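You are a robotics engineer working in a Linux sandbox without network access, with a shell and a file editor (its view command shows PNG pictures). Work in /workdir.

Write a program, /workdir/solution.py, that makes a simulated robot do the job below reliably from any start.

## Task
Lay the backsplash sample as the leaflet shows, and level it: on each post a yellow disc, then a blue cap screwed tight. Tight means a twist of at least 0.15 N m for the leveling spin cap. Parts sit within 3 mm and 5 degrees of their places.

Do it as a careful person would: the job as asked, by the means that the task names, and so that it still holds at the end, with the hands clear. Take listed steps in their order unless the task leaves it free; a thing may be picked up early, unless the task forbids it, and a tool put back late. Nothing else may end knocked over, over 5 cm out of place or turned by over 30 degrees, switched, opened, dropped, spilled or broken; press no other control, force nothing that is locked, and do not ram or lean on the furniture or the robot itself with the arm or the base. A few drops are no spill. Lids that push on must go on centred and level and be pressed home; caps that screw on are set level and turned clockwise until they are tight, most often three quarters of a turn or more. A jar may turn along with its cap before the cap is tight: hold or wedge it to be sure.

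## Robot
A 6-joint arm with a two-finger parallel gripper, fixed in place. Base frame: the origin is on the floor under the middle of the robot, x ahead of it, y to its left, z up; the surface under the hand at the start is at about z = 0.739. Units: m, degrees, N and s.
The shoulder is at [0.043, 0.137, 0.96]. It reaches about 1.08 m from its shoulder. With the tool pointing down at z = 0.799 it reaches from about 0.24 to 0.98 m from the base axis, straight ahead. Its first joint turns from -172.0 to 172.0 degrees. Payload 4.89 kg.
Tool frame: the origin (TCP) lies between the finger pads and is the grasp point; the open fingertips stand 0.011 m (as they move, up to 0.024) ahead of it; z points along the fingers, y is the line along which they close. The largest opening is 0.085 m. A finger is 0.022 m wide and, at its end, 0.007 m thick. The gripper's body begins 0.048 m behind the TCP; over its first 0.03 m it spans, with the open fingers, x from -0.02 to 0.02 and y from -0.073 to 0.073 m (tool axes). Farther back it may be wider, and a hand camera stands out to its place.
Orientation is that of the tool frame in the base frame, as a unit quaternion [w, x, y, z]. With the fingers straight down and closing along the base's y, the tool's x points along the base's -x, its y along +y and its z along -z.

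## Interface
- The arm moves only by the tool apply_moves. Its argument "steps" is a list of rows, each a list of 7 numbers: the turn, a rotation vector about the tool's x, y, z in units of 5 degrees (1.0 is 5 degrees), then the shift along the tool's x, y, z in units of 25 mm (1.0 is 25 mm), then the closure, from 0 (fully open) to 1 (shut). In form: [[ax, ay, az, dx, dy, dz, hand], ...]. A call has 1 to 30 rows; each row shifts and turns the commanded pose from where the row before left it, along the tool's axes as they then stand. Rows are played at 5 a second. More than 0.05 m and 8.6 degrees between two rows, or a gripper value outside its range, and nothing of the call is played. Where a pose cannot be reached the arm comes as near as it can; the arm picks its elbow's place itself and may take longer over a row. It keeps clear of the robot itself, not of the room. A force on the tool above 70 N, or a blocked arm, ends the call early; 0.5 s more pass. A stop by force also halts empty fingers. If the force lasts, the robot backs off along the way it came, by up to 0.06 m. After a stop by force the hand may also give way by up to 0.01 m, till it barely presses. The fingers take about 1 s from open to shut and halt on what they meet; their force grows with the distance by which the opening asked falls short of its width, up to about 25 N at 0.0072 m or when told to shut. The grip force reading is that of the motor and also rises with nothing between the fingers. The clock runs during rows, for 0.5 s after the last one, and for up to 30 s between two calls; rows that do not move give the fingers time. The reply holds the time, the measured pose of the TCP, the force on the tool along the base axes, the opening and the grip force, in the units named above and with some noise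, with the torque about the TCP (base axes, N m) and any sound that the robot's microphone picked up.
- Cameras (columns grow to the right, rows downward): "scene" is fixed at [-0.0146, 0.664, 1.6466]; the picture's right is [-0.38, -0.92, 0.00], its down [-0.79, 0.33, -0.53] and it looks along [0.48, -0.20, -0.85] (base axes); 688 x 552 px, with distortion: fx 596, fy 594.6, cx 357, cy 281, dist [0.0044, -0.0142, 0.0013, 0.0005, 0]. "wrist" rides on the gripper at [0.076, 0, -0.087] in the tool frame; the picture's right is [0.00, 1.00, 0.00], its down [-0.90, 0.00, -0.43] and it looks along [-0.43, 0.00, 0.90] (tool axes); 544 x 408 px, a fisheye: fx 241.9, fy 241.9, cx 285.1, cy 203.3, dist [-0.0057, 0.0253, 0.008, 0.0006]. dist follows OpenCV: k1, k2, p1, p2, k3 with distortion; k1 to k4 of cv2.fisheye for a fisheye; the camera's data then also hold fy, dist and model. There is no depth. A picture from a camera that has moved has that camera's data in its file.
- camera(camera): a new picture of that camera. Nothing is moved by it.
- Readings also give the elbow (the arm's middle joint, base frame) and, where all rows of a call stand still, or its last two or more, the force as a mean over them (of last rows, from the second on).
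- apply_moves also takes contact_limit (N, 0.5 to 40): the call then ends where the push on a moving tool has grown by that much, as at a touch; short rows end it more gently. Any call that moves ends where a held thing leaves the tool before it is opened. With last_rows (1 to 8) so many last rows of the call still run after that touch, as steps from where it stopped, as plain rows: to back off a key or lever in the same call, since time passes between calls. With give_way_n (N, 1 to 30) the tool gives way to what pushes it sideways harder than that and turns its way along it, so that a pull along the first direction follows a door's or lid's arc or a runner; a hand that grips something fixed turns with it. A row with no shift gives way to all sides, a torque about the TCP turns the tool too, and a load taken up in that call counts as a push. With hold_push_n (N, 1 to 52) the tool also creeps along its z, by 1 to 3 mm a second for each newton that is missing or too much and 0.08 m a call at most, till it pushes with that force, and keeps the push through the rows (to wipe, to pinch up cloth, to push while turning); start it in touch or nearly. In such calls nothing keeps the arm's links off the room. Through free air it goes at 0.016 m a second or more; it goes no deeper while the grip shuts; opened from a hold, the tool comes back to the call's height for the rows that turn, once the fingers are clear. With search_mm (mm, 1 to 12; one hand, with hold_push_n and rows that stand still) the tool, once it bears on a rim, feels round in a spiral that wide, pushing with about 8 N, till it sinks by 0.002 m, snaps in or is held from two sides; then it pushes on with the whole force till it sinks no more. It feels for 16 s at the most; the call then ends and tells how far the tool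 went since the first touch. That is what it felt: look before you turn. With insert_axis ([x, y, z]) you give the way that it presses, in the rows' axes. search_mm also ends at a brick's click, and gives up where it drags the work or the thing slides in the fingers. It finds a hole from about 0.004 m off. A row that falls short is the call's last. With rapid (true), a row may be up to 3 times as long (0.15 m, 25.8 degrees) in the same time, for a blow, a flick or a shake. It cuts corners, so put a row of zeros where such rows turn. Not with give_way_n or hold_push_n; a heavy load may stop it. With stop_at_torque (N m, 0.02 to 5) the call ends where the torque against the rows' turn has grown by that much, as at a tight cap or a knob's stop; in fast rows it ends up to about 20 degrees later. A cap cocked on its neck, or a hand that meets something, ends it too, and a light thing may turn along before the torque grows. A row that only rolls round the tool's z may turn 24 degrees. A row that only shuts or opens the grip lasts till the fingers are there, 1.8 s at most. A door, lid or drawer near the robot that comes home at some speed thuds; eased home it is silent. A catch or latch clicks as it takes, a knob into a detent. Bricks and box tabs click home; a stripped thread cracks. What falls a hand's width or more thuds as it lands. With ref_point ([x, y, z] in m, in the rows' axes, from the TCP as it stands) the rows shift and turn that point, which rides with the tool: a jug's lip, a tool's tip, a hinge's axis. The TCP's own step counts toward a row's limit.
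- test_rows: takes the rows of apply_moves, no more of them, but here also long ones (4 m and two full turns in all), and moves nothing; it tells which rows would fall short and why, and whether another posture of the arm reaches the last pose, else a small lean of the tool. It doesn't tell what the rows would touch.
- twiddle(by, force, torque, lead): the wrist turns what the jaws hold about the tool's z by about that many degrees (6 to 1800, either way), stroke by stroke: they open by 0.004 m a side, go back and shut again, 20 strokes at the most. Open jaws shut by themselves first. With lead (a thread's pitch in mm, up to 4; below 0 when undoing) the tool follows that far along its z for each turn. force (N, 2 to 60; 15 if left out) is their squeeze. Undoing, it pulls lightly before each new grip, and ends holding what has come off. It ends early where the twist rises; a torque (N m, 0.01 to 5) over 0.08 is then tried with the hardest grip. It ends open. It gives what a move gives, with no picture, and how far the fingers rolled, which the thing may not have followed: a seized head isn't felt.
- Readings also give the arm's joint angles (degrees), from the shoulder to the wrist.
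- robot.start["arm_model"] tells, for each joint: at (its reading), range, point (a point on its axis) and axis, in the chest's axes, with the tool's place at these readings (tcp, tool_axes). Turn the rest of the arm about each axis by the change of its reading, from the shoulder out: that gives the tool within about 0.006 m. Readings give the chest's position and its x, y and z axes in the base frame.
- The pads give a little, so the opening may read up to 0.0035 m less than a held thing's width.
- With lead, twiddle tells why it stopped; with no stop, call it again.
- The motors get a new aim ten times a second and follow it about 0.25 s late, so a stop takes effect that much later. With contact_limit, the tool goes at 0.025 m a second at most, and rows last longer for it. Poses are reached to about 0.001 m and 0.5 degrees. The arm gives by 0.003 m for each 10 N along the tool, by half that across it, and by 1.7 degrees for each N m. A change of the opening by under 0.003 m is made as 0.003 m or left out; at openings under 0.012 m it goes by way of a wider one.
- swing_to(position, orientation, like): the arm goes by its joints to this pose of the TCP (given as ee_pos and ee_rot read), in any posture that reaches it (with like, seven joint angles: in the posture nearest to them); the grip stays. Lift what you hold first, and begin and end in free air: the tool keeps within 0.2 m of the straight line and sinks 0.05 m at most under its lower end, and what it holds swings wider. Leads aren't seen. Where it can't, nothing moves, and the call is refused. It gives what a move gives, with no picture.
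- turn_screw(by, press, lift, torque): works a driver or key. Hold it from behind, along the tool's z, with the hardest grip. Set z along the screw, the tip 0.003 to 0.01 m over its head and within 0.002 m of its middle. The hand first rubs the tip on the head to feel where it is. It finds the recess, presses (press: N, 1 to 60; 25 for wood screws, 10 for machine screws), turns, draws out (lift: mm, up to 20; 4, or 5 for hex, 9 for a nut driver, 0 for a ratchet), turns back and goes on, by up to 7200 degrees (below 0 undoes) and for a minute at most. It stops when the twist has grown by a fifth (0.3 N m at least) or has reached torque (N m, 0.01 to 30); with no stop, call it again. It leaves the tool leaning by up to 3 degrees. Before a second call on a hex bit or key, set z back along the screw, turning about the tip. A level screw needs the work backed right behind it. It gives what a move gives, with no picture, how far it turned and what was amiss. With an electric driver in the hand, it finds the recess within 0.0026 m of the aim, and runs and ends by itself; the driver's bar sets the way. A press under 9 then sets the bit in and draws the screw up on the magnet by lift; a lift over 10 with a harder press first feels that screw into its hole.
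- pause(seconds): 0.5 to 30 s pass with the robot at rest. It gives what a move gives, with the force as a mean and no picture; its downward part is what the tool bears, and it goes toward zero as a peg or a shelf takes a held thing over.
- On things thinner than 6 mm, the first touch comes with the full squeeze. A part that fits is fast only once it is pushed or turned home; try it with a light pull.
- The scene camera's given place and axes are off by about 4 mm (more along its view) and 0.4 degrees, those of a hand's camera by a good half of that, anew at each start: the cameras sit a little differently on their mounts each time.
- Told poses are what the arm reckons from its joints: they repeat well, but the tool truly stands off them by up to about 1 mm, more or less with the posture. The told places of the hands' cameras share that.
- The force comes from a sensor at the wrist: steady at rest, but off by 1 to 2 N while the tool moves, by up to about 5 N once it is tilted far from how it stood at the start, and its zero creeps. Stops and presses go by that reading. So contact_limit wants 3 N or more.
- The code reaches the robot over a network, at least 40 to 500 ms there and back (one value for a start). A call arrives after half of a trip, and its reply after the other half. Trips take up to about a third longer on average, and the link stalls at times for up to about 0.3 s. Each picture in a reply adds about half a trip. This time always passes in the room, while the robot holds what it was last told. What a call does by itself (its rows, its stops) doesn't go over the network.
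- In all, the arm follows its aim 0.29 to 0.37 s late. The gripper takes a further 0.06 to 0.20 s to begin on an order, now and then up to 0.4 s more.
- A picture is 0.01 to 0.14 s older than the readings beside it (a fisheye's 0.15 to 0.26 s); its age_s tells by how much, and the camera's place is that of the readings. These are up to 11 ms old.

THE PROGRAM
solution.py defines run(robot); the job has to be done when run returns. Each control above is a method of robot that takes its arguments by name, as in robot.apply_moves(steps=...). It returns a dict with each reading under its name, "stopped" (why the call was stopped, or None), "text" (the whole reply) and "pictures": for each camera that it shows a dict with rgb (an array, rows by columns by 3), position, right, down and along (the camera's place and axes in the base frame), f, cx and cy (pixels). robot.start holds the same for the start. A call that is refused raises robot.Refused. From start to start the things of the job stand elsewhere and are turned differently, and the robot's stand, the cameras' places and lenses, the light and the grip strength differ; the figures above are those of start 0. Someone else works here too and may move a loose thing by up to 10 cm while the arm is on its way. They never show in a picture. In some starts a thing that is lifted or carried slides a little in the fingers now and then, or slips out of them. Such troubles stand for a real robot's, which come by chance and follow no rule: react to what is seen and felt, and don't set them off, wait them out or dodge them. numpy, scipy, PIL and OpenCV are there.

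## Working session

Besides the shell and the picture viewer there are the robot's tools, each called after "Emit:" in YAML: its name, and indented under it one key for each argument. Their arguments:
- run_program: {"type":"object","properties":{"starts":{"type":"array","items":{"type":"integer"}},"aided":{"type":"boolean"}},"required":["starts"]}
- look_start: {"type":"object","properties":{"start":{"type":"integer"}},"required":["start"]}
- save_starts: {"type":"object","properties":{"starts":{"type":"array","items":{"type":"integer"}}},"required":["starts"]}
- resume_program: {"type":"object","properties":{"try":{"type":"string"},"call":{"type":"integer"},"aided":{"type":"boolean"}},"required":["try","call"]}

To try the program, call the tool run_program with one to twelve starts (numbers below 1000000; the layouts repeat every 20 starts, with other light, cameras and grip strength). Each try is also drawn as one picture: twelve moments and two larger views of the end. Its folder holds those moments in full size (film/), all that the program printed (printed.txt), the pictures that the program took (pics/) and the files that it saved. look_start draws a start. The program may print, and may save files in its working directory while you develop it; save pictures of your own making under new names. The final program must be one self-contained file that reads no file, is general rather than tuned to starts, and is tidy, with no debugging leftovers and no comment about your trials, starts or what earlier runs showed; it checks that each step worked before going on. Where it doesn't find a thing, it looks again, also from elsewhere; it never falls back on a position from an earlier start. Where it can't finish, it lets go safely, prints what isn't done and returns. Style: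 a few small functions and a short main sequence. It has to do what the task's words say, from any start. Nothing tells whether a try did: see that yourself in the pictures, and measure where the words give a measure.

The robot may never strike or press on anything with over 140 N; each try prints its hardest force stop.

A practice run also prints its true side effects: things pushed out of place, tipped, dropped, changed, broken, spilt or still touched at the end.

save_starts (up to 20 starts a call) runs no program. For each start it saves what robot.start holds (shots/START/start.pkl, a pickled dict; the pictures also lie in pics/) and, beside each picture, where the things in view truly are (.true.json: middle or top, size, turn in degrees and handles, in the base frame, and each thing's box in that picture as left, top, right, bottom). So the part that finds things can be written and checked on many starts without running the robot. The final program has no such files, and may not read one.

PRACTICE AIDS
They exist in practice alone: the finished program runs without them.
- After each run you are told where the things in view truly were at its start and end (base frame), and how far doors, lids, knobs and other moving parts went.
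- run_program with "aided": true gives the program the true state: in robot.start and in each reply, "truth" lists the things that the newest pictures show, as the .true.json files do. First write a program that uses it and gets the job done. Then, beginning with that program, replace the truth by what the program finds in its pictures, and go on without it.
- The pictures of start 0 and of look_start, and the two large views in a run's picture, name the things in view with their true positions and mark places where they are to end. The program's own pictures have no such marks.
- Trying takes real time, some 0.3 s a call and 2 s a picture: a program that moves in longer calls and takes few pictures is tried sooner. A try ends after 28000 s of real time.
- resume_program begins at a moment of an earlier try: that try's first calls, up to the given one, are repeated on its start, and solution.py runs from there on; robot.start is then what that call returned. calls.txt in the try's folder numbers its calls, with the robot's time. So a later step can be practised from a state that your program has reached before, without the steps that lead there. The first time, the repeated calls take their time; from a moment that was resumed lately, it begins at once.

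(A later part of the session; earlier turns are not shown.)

View /workdir/tmp/a.png

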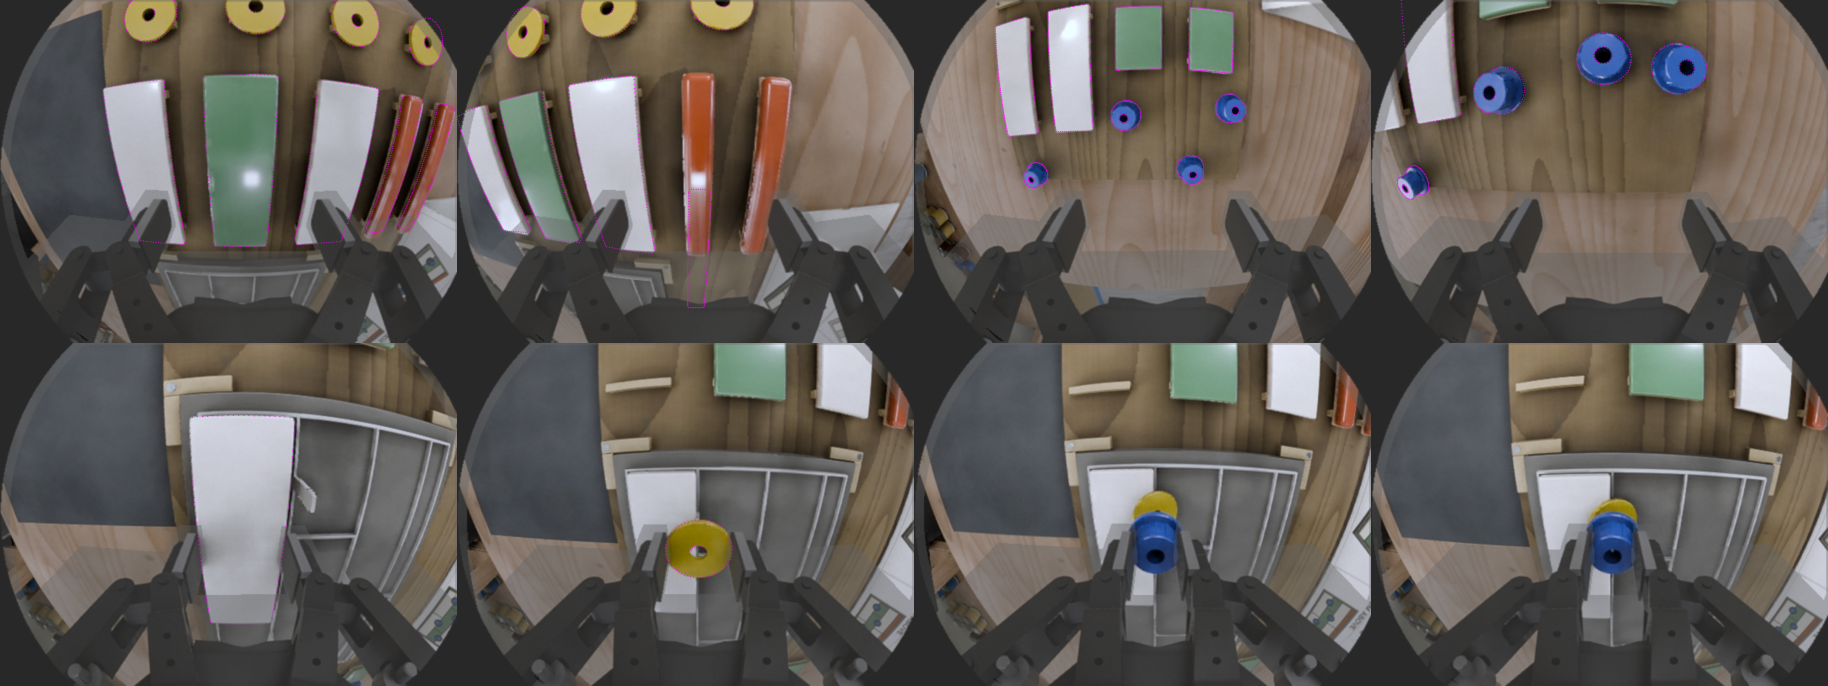

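```bash
cd /workdir && ls -la . dev tmp runs && cat build.sh && cat dev/s1_kit.py dev/s2_vision.py
```

```text
.:
total 84
drwxr-xr-x  9 agent agent  4096 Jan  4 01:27 .
drwxr-xr-x 22 root  root   4096 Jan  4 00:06 ..
drwxr-xr-x  2 agent agent  4096 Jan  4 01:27 __pycache__
-rw-r--r--  1 agent agent   230 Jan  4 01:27 build.sh
drwxr-xr-x  2 agent agent  4096 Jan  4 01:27 dev
drwxr-xr-x  2 agent agent  4096 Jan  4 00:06 pics
drwxr-xr-x  6 agent agent  4096 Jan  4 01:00 runs
drwxr-xr-x 62 agent agent  4096 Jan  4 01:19 shots
-rw-r--r--  1 agent agent 42558 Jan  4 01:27 solution.py
drwxr-xr-x  3 agent agent  4096 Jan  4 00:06 start0
drwxr-xr-x  2 agent agent  4096 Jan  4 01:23 tmp

dev:
total 128
drwxr-xr-x 2 agent agent  4096 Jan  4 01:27 .
drwxr-xr-x 9 agent agent  4096 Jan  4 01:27 ..
-rw-r--r-- 1 agent agent  2218 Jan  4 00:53 base0.py
-rw-r--r-- 1 agent agent  3846 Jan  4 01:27 debug.py
-rw-r--r-- 1 agent agent  1130 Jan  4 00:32 e1.py
-rw-r--r-- 1 agent agent  2272 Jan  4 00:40 e2.py
-rw-r--r-- 1 agent agent  2036 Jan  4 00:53 e3.py
-rw-r--r-- 1 agent agent  3044 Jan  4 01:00 e4.py
-rw-r--r-- 1 agent agent   464 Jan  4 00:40 frame.py
-rw-r--r-- 1 agent agent  4650 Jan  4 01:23 s1_kit.py
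-rw-r--r-- 1 agent agent 14465 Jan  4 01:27 s2_vision.py
-rw-r--r-- 1 agent agent  5547 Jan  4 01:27 s3_arm.py
-rw-r--r-- 1 agent agent 14050 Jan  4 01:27 s4_job.py
-rw-r--r-- 1 agent agent 38712 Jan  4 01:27 sol.py
-rw-r--r-- 1 agent agent  1672 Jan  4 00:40 vis0.py

runs:
total 24
drwxr-xr-x 6 agent agent 4096 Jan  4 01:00 .
drwxr-xr-x 9 agent agent 4096 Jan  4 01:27 ..
drwxr-xr-x 4 agent agent 4096 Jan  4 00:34 002_start0
drwxr-xr-x 4 agent agent 4096 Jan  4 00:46 003_start0
drwxr-xr-x 4 agent agent 4096 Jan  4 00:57 004_start0
drwxr-xr-x 4 agent agent 4096 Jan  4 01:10 005_start0

tmp:
total 15716
drwxr-xr-x 2 agent agent    4096 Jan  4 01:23 .
drwxr-xr-x 9 agent agent    4096 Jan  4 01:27 ..
-rw-r--r-- 1 agent agent 1641831 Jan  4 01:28 a.png
-rw-r--r-- 1 agent agent    1168 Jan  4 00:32 an.py
-rw-r--r-- 1 agent agent 1980412 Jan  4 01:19 b.png
-rw-r--r-- 1 agent agent    1737 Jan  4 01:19 col.py
-rw-r--r-- 1 agent agent    4154 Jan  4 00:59 fit.py
-rw-r--r-- 1 agent agent 2489003 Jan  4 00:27 m0.png
-rw-r--r-- 1 agent agent 2366330 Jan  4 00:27 m12.png
-rw-r--r-- 1 agent agent 2558493 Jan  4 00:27 m16.png
-rw-r--r-- 1 agent agent 2407666 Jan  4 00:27 m4.png
-rw-r--r-- 1 agent agent 2600776 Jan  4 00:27 m8.png
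-rw-r--r-- 1 agent agent     747 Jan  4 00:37 mont.py
-rw-r--r-- 1 agent agent    2153 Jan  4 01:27 t.py
-rw-r--r-- 1 agent agent     674 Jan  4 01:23 tb.py
-rw-r--r-- 1 agent agent     308 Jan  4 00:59 x0.pkl
cd /workdir; cat dev/s1_kit.py dev/s2_vision.py dev/s3_arm.py dev/s4_job.py > dev/sol.py
if [ "$1" = clean ]; then cp dev/sol.py solution.py; else cat dev/sol.py dev/debug.py $1 > solution.py; fi
python3 -m py_compile solution.py
"""Lay the backsplash sample: nine tiles, then a disc and a tight cap on each post.

Poses are 4 x 4 matrices in metres. The board's frame lies in the middle of its ribs, on
the floor of the pockets, with x along the rows and y toward the liners. A part's frame
lies in the middle of its top, and the fingers close along its y.
"""
from collections import namedtuple
from itertools import product

import cv2
import numpy as np
from numpy.linalg import inv, norm
from scipy.ndimage import gaussian_filter, gaussian_filter1d, map_coordinates, maximum_filter
from scipy.optimize import least_squares
from scipy.spatial.transform import Rotation


# ---------------------------------------------------------------- poses

def shift(x=0.0, y=0.0, z=0.0):
    pose = np.eye(4)
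    pose[:3, 3] = x, y, z
    return pose


def turn(x=0.0, y=0.0, z=0.0):
    """A turn by a rotation vector in degrees."""
    pose = np.eye(4)
    pose[:3, :3] = cv2.Rodrigues(np.radians([x, y, z]))[0]
    return pose


def nudge(values):
    """A shift and a turn from six numbers."""
    return shift(*values[:3]) @ turn(*values[3:6])


def apply(pose, points):
    return points @ pose[:3, :3].T + pose[:3, 3]


def rotvec(pose):
    return Rotation.from_matrix(pose[:3, :3]).as_rotvec(degrees=True)


def tilt(pose):
    """Degrees between a pose's z and its parent's."""
    return np.degrees(np.arccos(np.clip(pose[2, 2], -1, 1)))


def apart(a, b):
    """Level distance between two poses."""
    return norm((a - b)[:2, 3])


def unit(vectors):
    return vectors / (norm(vectors, axis=-1, keepdims=True) + 1e-12)


DOWN = turn(y=180)


# ---------------------------------------------------------------- the kit

def slab(length, width, depth):
    """Corner points of a tile's glaze, which is rounded at its edges."""
    points = []
    for radius, z in ((0.0005, 0), (0.0016, -0.0004), (0.002, -0.0015), (0.002, -depth)):
        for sx, sy, angle in product((-1, 1), (-1, 1), np.radians([0, 45, 90])):
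            points.append([sx * (length / 2 - 0.002 + radius * np.cos(angle)),
                           sy * (width / 2 - 0.002 + radius * np.sin(angle)), z])
    return np.array(points)


def rings(diameter, *heights):
    angles = np.radians(np.arange(0, 360, 10))
    return np.array([[diameter / 2 * np.cos(a), diameter / 2 * np.sin(a), z]
                     for z in heights for a in angles])


# size: along x, along y, high; bite: how far below its top the fingertips take it;
# tint: the mix of red, green and blue in which it stands out; solids: its convex pieces.
Kind = namedtuple("Kind", "name colour size bite tint solids hole")
WHITE = Kind("white tile", "white", (0.15, 0.05, 0.01), 0.0055, (-0.3, 0, 0.8),
             [slab(0.15, 0.05, 0.007)], 0)
GREEN = Kind("green tile", "green", (0.15, 0.05, 0.01), 0.0055, (-1, 1.5, -0.5),
             [slab(0.15, 0.05, 0.007)], 0)
HALF = Kind("half tile", "green", (0.05, 0.074, 0.01), 0.0055, (-1, 1.5, -0.5),
            [slab(0.05, 0.074, 0.007)], 0)
LINER = Kind("liner", "brown", (0.15, 0.02, 0.015), 0.008, (1.2, -1.5, 0.3),
             [slab(0.15, 0.02, 0.011)], 0)
DISC = Kind("disc", "yellow", (0.04, 0.04, 0.004), 0.008, (0, 1, -1),
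            [rings(0.04, -0.0003, -0.0037)], 0.01)
CAP = Kind("cap", "blue", (0.027, 0.027, 0.022), 0.013, (-0.8, -0.2, 1),
           [rings(0.0275, -0.0003, -0.018), rings(0.036, -0.0183, -0.0217)], 0.01)

RIB_TOP, TILE_TOP, DISC_TOP, POST_TOP = 0.0036, 0.01, 0.014, 0.038
RIBS = ([((-0.153, y), (0.153, y)) for y in (-0.091, -0.038, 0.015, 0.068, 0.091)]
        + [((x, -0.091), (x, 0.091)) for x in (-0.153, 0.153)]
        + [((x, -0.038), (x, 0.015)) for x in (-0.0765, 0.0765)]
        + [((0, -0.091), (0, -0.038)), ((0, 0.015), (0, 0.091))])
POSTS = [(-0.11475, -0.038), (-0.03825, 0.015), (0.03825, -0.038), (0.11475, 0.015)]
THREAD_PITCH_MM = 3

# The leaflet's order: kind, x, y, turn, and the sidestep that takes it down past the posts.
NEARER, FARTHER, ASKEW = shift(y=-0.004), shift(y=0.004), turn(z=5)
LEAFLET = [(WHITE, -0.0765, -0.0645, 0, NEARER), (WHITE, 0.0765, -0.0645, 0, NEARER),
           (HALF, -0.11475, -0.0115, 90, FARTHER), (GREEN, 0, -0.0115, 0, ASKEW),
           (HALF, 0.11475, -0.0115, 90, NEARER),
           (WHITE, -0.0765, 0.0415, 0, FARTHER), (WHITE, 0.0765, 0.0415, 0, FARTHER),
           (LINER, -0.0765, 0.0795, 0, shift()), (LINER, 0.0765, 0.0795, 0, shift())]


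class Trouble(Exception):
    """A step did not work as planned."""


def fingertips(opening):
    """How far ahead of the TCP the fingertips stand; they swing on an arc."""
    return np.sqrt(0.0572 ** 2 - (opening / 2 - 0.006) ** 2) - 0.033


# ---------------------------------------------------------------- pictures

Sighting = namedtuple("Sighting", "quality pose")


class View:
    """One picture, with the means to look up points of the room in it."""

    def __init__(self, picture, tool=None, opening=0.0, errors=np.zeros(8), balance=1.0):
        self.picture, self.tool, self.opening, self.errors = picture, tool, opening, errors
        self.rgb = (picture["rgb"] * balance).astype(np.float32)
        self.told = shift(*picture["position"])
        axes = np.transpose([picture["right"], picture["down"], picture["along"]])
        self.told[:3, :3] = Rotation.from_matrix(axes).as_matrix()
        self.clear = self.unhidden()

    @property
    def pose(self):
        """The errors are six of the camera's mount and two of its picture's middle."""
        return self.told @ nudge(self.errors)

    def pixels(self, points):
        local, lens, k = apply(inv(self.pose), points), self.picture, self.picture["dist"]
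        off_axis = norm(local[..., :2], axis=-1) + 1e-12
        if lens["model"] == "fisheye":
            r = np.arctan2(off_axis, local[..., 2])
            r = r * np.polyval([*k[::-1], 1], r * r)
        else:
            r = np.minimum(off_axis / np.maximum(local[..., 2], 1e-3), 1.2)
            r = r * np.polyval([k[1], k[0], 1], r * r)
        flat = local[..., :2] * (r / off_axis)[..., None]
        return flat * [lens["f"], lens["fy"]] + [lens["cx"], lens["cy"]] + self.errors[6:]

    def unhidden(self):
        """1 where the picture shows the room, 0 on the gripper and outside the lens."""
        mask = np.zeros(self.rgb.shape[:2], np.float32)
        if self.tool is None:
            return mask + 1
        middle = round(self.picture["cx"]), round(self.picture["cy"])
        cv2.circle(mask, middle, round(1.14 * self.picture["f"]), 1, -1)
        tip, gap = fingertips(self.opening), self.opening / 2
        boxes = [((-0.038, 0.038), (-0.05, 0.05), (-0.07, -0.062)),
                 ((-0.02, 0.02), (-0.05, 0.05), (-0.07, -0.052))]
        for side in (-1, 1):
            boxes += [((-0.012, 0.012), (side * gap, side * (gap + 0.012)), (tip - 0.04, tip)),
                      ((-0.02, 0.02), (side * gap, side * 0.08), (-0.06, tip - 0.038))]
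        for box in boxes:
            corners = self.pixels(apply(self.tool, np.array(list(product(*box)))))
            cv2.fillConvexPoly(mask, cv2.convexHull(corners.astype(np.int32)), 0)
        return cv2.erode(mask, np.ones((5, 5), np.uint8), borderValue=0)

    def shows(self, pixels):
        return sample(self.clear, pixels) > 0.99

    def from_above(self, image, frame, half, step):
        """An image laid flat on a frame's plane, where that is valid, and its coordinates."""
        ticks = np.arange(-half, half, step)
        x, y = np.meshgrid(ticks, ticks)
        pixels = self.pixels(apply(frame, np.dstack([x, y, 0 * x])))
        return sample(image, pixels), self.shows(pixels), ticks


def sample(image, pixels):
    return map_coordinates(image, [pixels[..., 1], pixels[..., 0]], order=1)


def peaks_across(image, pixels, normals, reach, order):
    """Offset and strength of the best falling edge (order 1) or bright line (order 2)."""
    offsets = np.arange(-reach - 3, reach + 3.1, 0.25)
    profiles = sample(image, pixels[:, None] + offsets[:, None] * normals[:, None])
    response = -gaussian_filter1d(profiles, 2 + 1.5 * order, axis=1, order=order) * 4 ** order
    best = (response * np.exp(-0.5 * (offsets / reach) ** 2))[:, 12:-12].argmax(1) + 12
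    rows = np.arange(len(best))
    for _ in range(2):
        best += np.argmax([response[rows, best + i] for i in (-1, 0, 1)], axis=0) - 1
    before, peak, after = (response[rows, best + i] for i in (-1, 0, 1))
    between = np.clip((after - before) / (4 * peak - 2 * before - 2 * after + 1e-9), -1, 1)
    return offsets[best] + 0.25 * between, np.where(peak >= np.maximum(before, after), peak, 0)


# ---------------------------------------------------------------- seeing the board

def match_board(view, around, half):
    """The likeliest rough pose of the board's ribs in a view, and its score up to 1."""
    step = 0.0025
    flat, valid, ticks = view.from_above(np.log(view.rgb.mean(2) + 20), around, half, step)
    lines = cv2.morphologyEx(flat, cv2.MORPH_TOPHAT, np.ones((5, 5), np.uint8))
    lines = gaussian_filter(np.minimum(lines, 0.2) * valid, 1.2)
    best = (-1, around)
    for angle in range(0, 360, 2):
        template = np.zeros((151, 151), np.float32)
        for rib in RIBS:
            ends = np.array(rib) @ turn(z=angle)[:2, :2].T / step + 75
            cv2.line(template, *np.round(ends * 16).astype(int), 1, shift=4)
        template = gaussian_filter(template, 1.2) - gaussian_filter(template, 4)
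        _, score, _, (i, j) = cv2.minMaxLoc(cv2.filter2D(lines, -1, template))
        score /= 0.2 * np.maximum(template, 0).sum()
        if score > best[0]:
            best = score, around @ shift(ticks[i], ticks[j], -RIB_TOP) @ turn(z=angle)
    return best


def rib_points():
    """Points along the ribs, the way each one runs, and the number of its rib."""
    rows = []
    for number, (a, b) in enumerate(np.array(RIBS)):
        for along in np.arange(0.008, norm(b - a) - 0.007, 0.004):
            rows.append([*(a + along * unit(b - a)), RIB_TOP, *unit(b - a), 0, number])
    rows = np.array(rows)
    return rows[:, :3], rows[:, 3:6], rows[:, 6]


def sight_ribs(view, board, reach):
    """The rib points that a view shows steeply: where they are seen, and how strongly."""
    points, ways, numbers = rib_points()
    pixels = view.pixels(apply(board, points))
    normals = unit(view.pixels(apply(board, points + 0.001 * ways)) - pixels) @ [[0, 1], [-1, 0]]
    rays = (inv(board) @ view.pose)[:3, 3] - points
    steep = np.abs(np.cross(rays, ways)[:, 2]) < 0.65 * rays[:, 2]
    offset, strength = peaks_across(np.log(view.rgb.mean(2) + 20), pixels, normals, reach, 2)
    use = steep & view.shows(pixels)
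    seen = pixels + offset[:, None] * normals
    return points[use], seen[use], normals[use], strength[use] > 0.01, numbers[use]


def fit_board(views, board):
    """Refine the board's pose and the views' errors; the quality is that of the worst rib."""
    spread = np.array([0.02, 0.02, 0.02, 3, 0.003, 0.003, 0.005, 0.4, 0.4, 0.4, 1.5, 1.5])

    def placed(x):
        for view in views:
            view.errors = x[4:]
        return board @ shift(*x[:3]) @ turn(z=x[3])

    def misses(x):
        pose = placed(x)
        return np.concatenate([
            np.where(found, np.sum((view.pixels(apply(pose, points)) - seen) * normals, 1), 9)
            for view, (points, seen, normals, found, _) in zip(views, sightings)])

    x = np.zeros(12)
    for reach in (12, 6, 3, 2):
        sightings = [sight_ribs(view, placed(x), reach) for view in views]
        x = least_squares(lambda x: np.r_[misses(x), 0.3 * x / spread], x,
                          x_scale=spread, loss="soft_l1", f_scale=0.3).x
    fits, numbers = np.abs(misses(x)) < 1, np.concatenate([s[4] for s in sightings])
    return Sighting(min(fits[numbers == n].mean() for n in set(numbers)), placed(x))


def white_balance(view, board):
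    """Gains that make the board's floor a neutral grey."""
    floor = np.array([[x + dx, y, 0] for _, x, y, _, _ in LEAFLET for dx in np.arange(-10, 11) / 500])
    pixels = view.pixels(apply(board, floor))
    grey = np.array([sample(view.rgb[..., i], pixels).mean() for i in range(3)])
    return grey.mean() / grey


# ---------------------------------------------------------------- seeing the parts

def outline(view, kind, pose):
    """Points of a part's outline as a view sees it, and a point just beyond each."""
    eye = (inv(pose) @ view.pose)[:3, 3]
    ahead = unit(-eye)
    across = np.linalg.svd(ahead[None])[2][1:]

    def flatten(points):
        return np.float32((points - eye) @ across.T / ((points - eye) @ ahead)[:, None] * 1000)

    hulls = [solid[cv2.convexHull(flatten(solid), returnPoints=False)[:, 0]] for solid in kind.solids]
    points, outward = [], []
    for hull in hulls:
        sides = np.roll(hull, -1, 0) - hull
        ends = np.r_[0, np.cumsum(norm(np.cross(sides, ahead), axis=1))]
        along = np.linspace(0, ends[-1], 60 if kind.hole else 140, endpoint=False)
        i = np.searchsorted(ends, along, side="right") - 1
        rim = hull[i] + sides[i] * ((along - ends[i]) / np.diff(ends)[i])[:, None]
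        out = unit(np.cross(sides[i], rim - eye))
        out *= np.sign(np.sum(out * (rim - hull.mean(0)), 1))[:, None]
        others = [flatten(other) for other in hulls if other is not hull]
        free = [all(cv2.pointPolygonTest(o, p, False) < 0 for o in others) for p in flatten(rim)]
        points.append(rim[free])
        outward.append(out[free])
    if kind.hole and abs(ahead[2]) > 0.3:
        rim = rings(kind.hole, 0 if eye[2] > 0 else -kind.size[2])[::2]
        inward = -unit(rim * [1, 1, 0])
        sharp = (np.sum(inward * (rim - eye), 1) > 0) | (kind.size[2] > kind.hole)
        points.append(rim[sharp])
        outward.append(inward[sharp])
    return np.vstack(points), np.vstack(outward)


def fit_part(view, kind, guess, reaches=(8, 6, 4, 3, 2, 2)):
    """Pull a part's outline onto a view's edges; the quality is the share that fits."""
    image, pose = view.rgb @ np.float32(kind.tint), guess
    steps = np.array([0.001, 0.001, 0.001, 1, 1, 1])
    stiffness = np.diag([0.02, 0.02, 0.02, 0.05, 0.02, 100 if kind.hole else 0.02])
    for reach in reaches:
        points, outward = outline(view, kind, pose)
        pixels = view.pixels(apply(pose, points))
        shown = view.shows(pixels)
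        if shown.mean() < 0.4:
            return Sighting(0, guess)
        points, outward, pixels = points[shown], outward[shown], pixels[shown]
        normals = unit(view.pixels(apply(pose, points + 1e-4 * outward)) - pixels)
        offset, strength = peaks_across(image, pixels, normals, reach, 1)
        trust = np.clip(strength / max(3, 0.4 * np.percentile(strength, 80)), 0, 1) ** 2
        slopes = np.transpose([
            np.sum((view.pixels(apply(pose @ nudge(0.1 * step), points)) - pixels) * normals, 1) * 10
            for step in np.diag(steps)])
        change = np.zeros(6)
        for slack in (reach, reach / 2, reach / 4, reach / 5):
            weighted = slopes.T * trust / (1 + ((offset - slopes @ change) / slack) ** 2)
            change = np.linalg.solve(weighted @ slopes + reach * stiffness, weighted @ offset)
        pose = pose @ nudge(change * steps)
    fits = trust * np.exp(-0.5 * (offset - slopes @ change) ** 2)
    sides = np.round(np.arctan2(outward[:, 1], outward[:, 0]) / (np.pi / 2)) % 4
    weakest = min(fits[sides == s].mean() for s in range(4) if np.sum(sides == s) > 3)
    return Sighting(min(fits.mean(), 0.3 + weakest), pose)


def colour_at(view, kind, pose):
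    """The name of the colour where a part seems to lie; glare may pale some of it."""
    grid = np.array(list(product(np.linspace(-0.35, 0.35, 9), np.linspace(-0.35, 0.35, 9), [-0.3])))
    pixels = view.pixels(apply(pose, grid * kind.size))
    pixels = pixels[view.shows(pixels)]
    if len(pixels) < 30:
        return None
    r, g, b = (np.log(sample(cv2.blur(view.rgb[..., i], (3, 3)), pixels) + 8) for i in range(3))
    tests = {"blue": (b - g > 0.12) & (b - r > 0.25),
             "green": (g - r > 0.04) & (2 * g - r - b > 0.08) & (g - b > 0.2 * (g - r)),
             "brown": r - g > 0.3,
             "yellow": (g - b > 0.12) & (g - b > 1.5 * (r - g)),
             "white": (np.abs(r - g) < 0.08) & (np.abs(b - g) < 0.1)}
    return next((name for name, passed in tests.items() if passed.mean() > 0.3), None)


def best_fit(view, kind, guesses, enough=0.85):
    """The best sighting from some guesses, tried in turn until one fits well."""
    best = Sighting(0, guesses[0])
    for guess in guesses:
        found = fit_part(view, kind, guess)
        stayed = norm((found.pose - guess)[:3, 3]) < 0.04
        if found.quality > best.quality + 0.02 and stayed and colour_at(view, kind, found.pose) == kind.colour:
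            best = found
        if best.quality > enough:
            break
    return best


def ways_to_lie(kind, pose):
    """Guesses for a part that shows up at a pose: at other heights or, for a cap, tipped over."""
    if kind is not CAP:
        return [pose, pose @ shift(z=-0.012), pose @ shift(z=0.012)]
    tips = [(0, 0), *product((30,), range(0, 360, 90)), *product((104,), range(0, 360, 45)), (180, 0)]
    middle = shift(z=-0.012)
    return [pose @ middle @ turn(z=way) @ turn(y=tip) @ inv(middle) for tip, way in tips]


def spot_parts(view, kind, around, half=0.3):
    """All parts of a kind that a view shows about a level frame."""
    step = 0.002
    flat, valid, ticks = view.from_above(view.rgb @ np.float32(kind.tint), around, half, step)
    flat = cv2.morphologyEx(flat, cv2.MORPH_CLOSE if kind.hole else cv2.MORPH_OPEN,
                            np.ones((7, 7) if kind.hole else (3, 3), np.uint8))
    rise = np.array(np.gradient(gaussian_filter(flat, 1.2)))
    rise *= cv2.erode(np.uint8(valid), np.ones((7, 7), np.uint8)) / (norm(rise, axis=0) + 2)
    inflow = np.float32(-np.gradient(rise[0], axis=0) - np.gradient(rise[1], axis=1))
    x, y = np.meshgrid(*[np.arange(-41, 42) * step] * 2)
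    length, width, _ = np.ptp(np.vstack(kind.solids), axis=0)
    angles, scores = [0] if kind.hole else range(0, 180, 3), []
    for angle in angles:
        u, v = np.abs(np.tensordot(turn(z=-angle)[:2, :2], [x, y], 1))
        inside = width / 2 - np.hypot(u, v) if kind.hole else np.minimum(length / 2 - u, width / 2 - v)
        girth = np.pi * width if kind.hole else 2 * (length + width)
        scores.append(cv2.filter2D(inflow, -1, np.clip(inside / step + 0.5, 0, 1)) * step / girth)
    score, which = np.max(scores, 0), np.argmax(scores, 0)
    tops = np.argwhere((score == maximum_filter(score, 9)) & (score > 0.22))
    found = []
    for j, i in sorted(tops, key=lambda top: -score[tuple(top)])[:16]:
        guess = around @ shift(ticks[i], ticks[j]) @ turn(z=angles[which[j, i]])
        if colour_at(view, kind, guess) == kind.colour:
            part = best_fit(view, kind, ways_to_lie(kind, guess))
            if part.quality > 0.55 and all(apart(part.pose, other.pose) > 0.012 for other in found):
                found.append(part)
    return found
```

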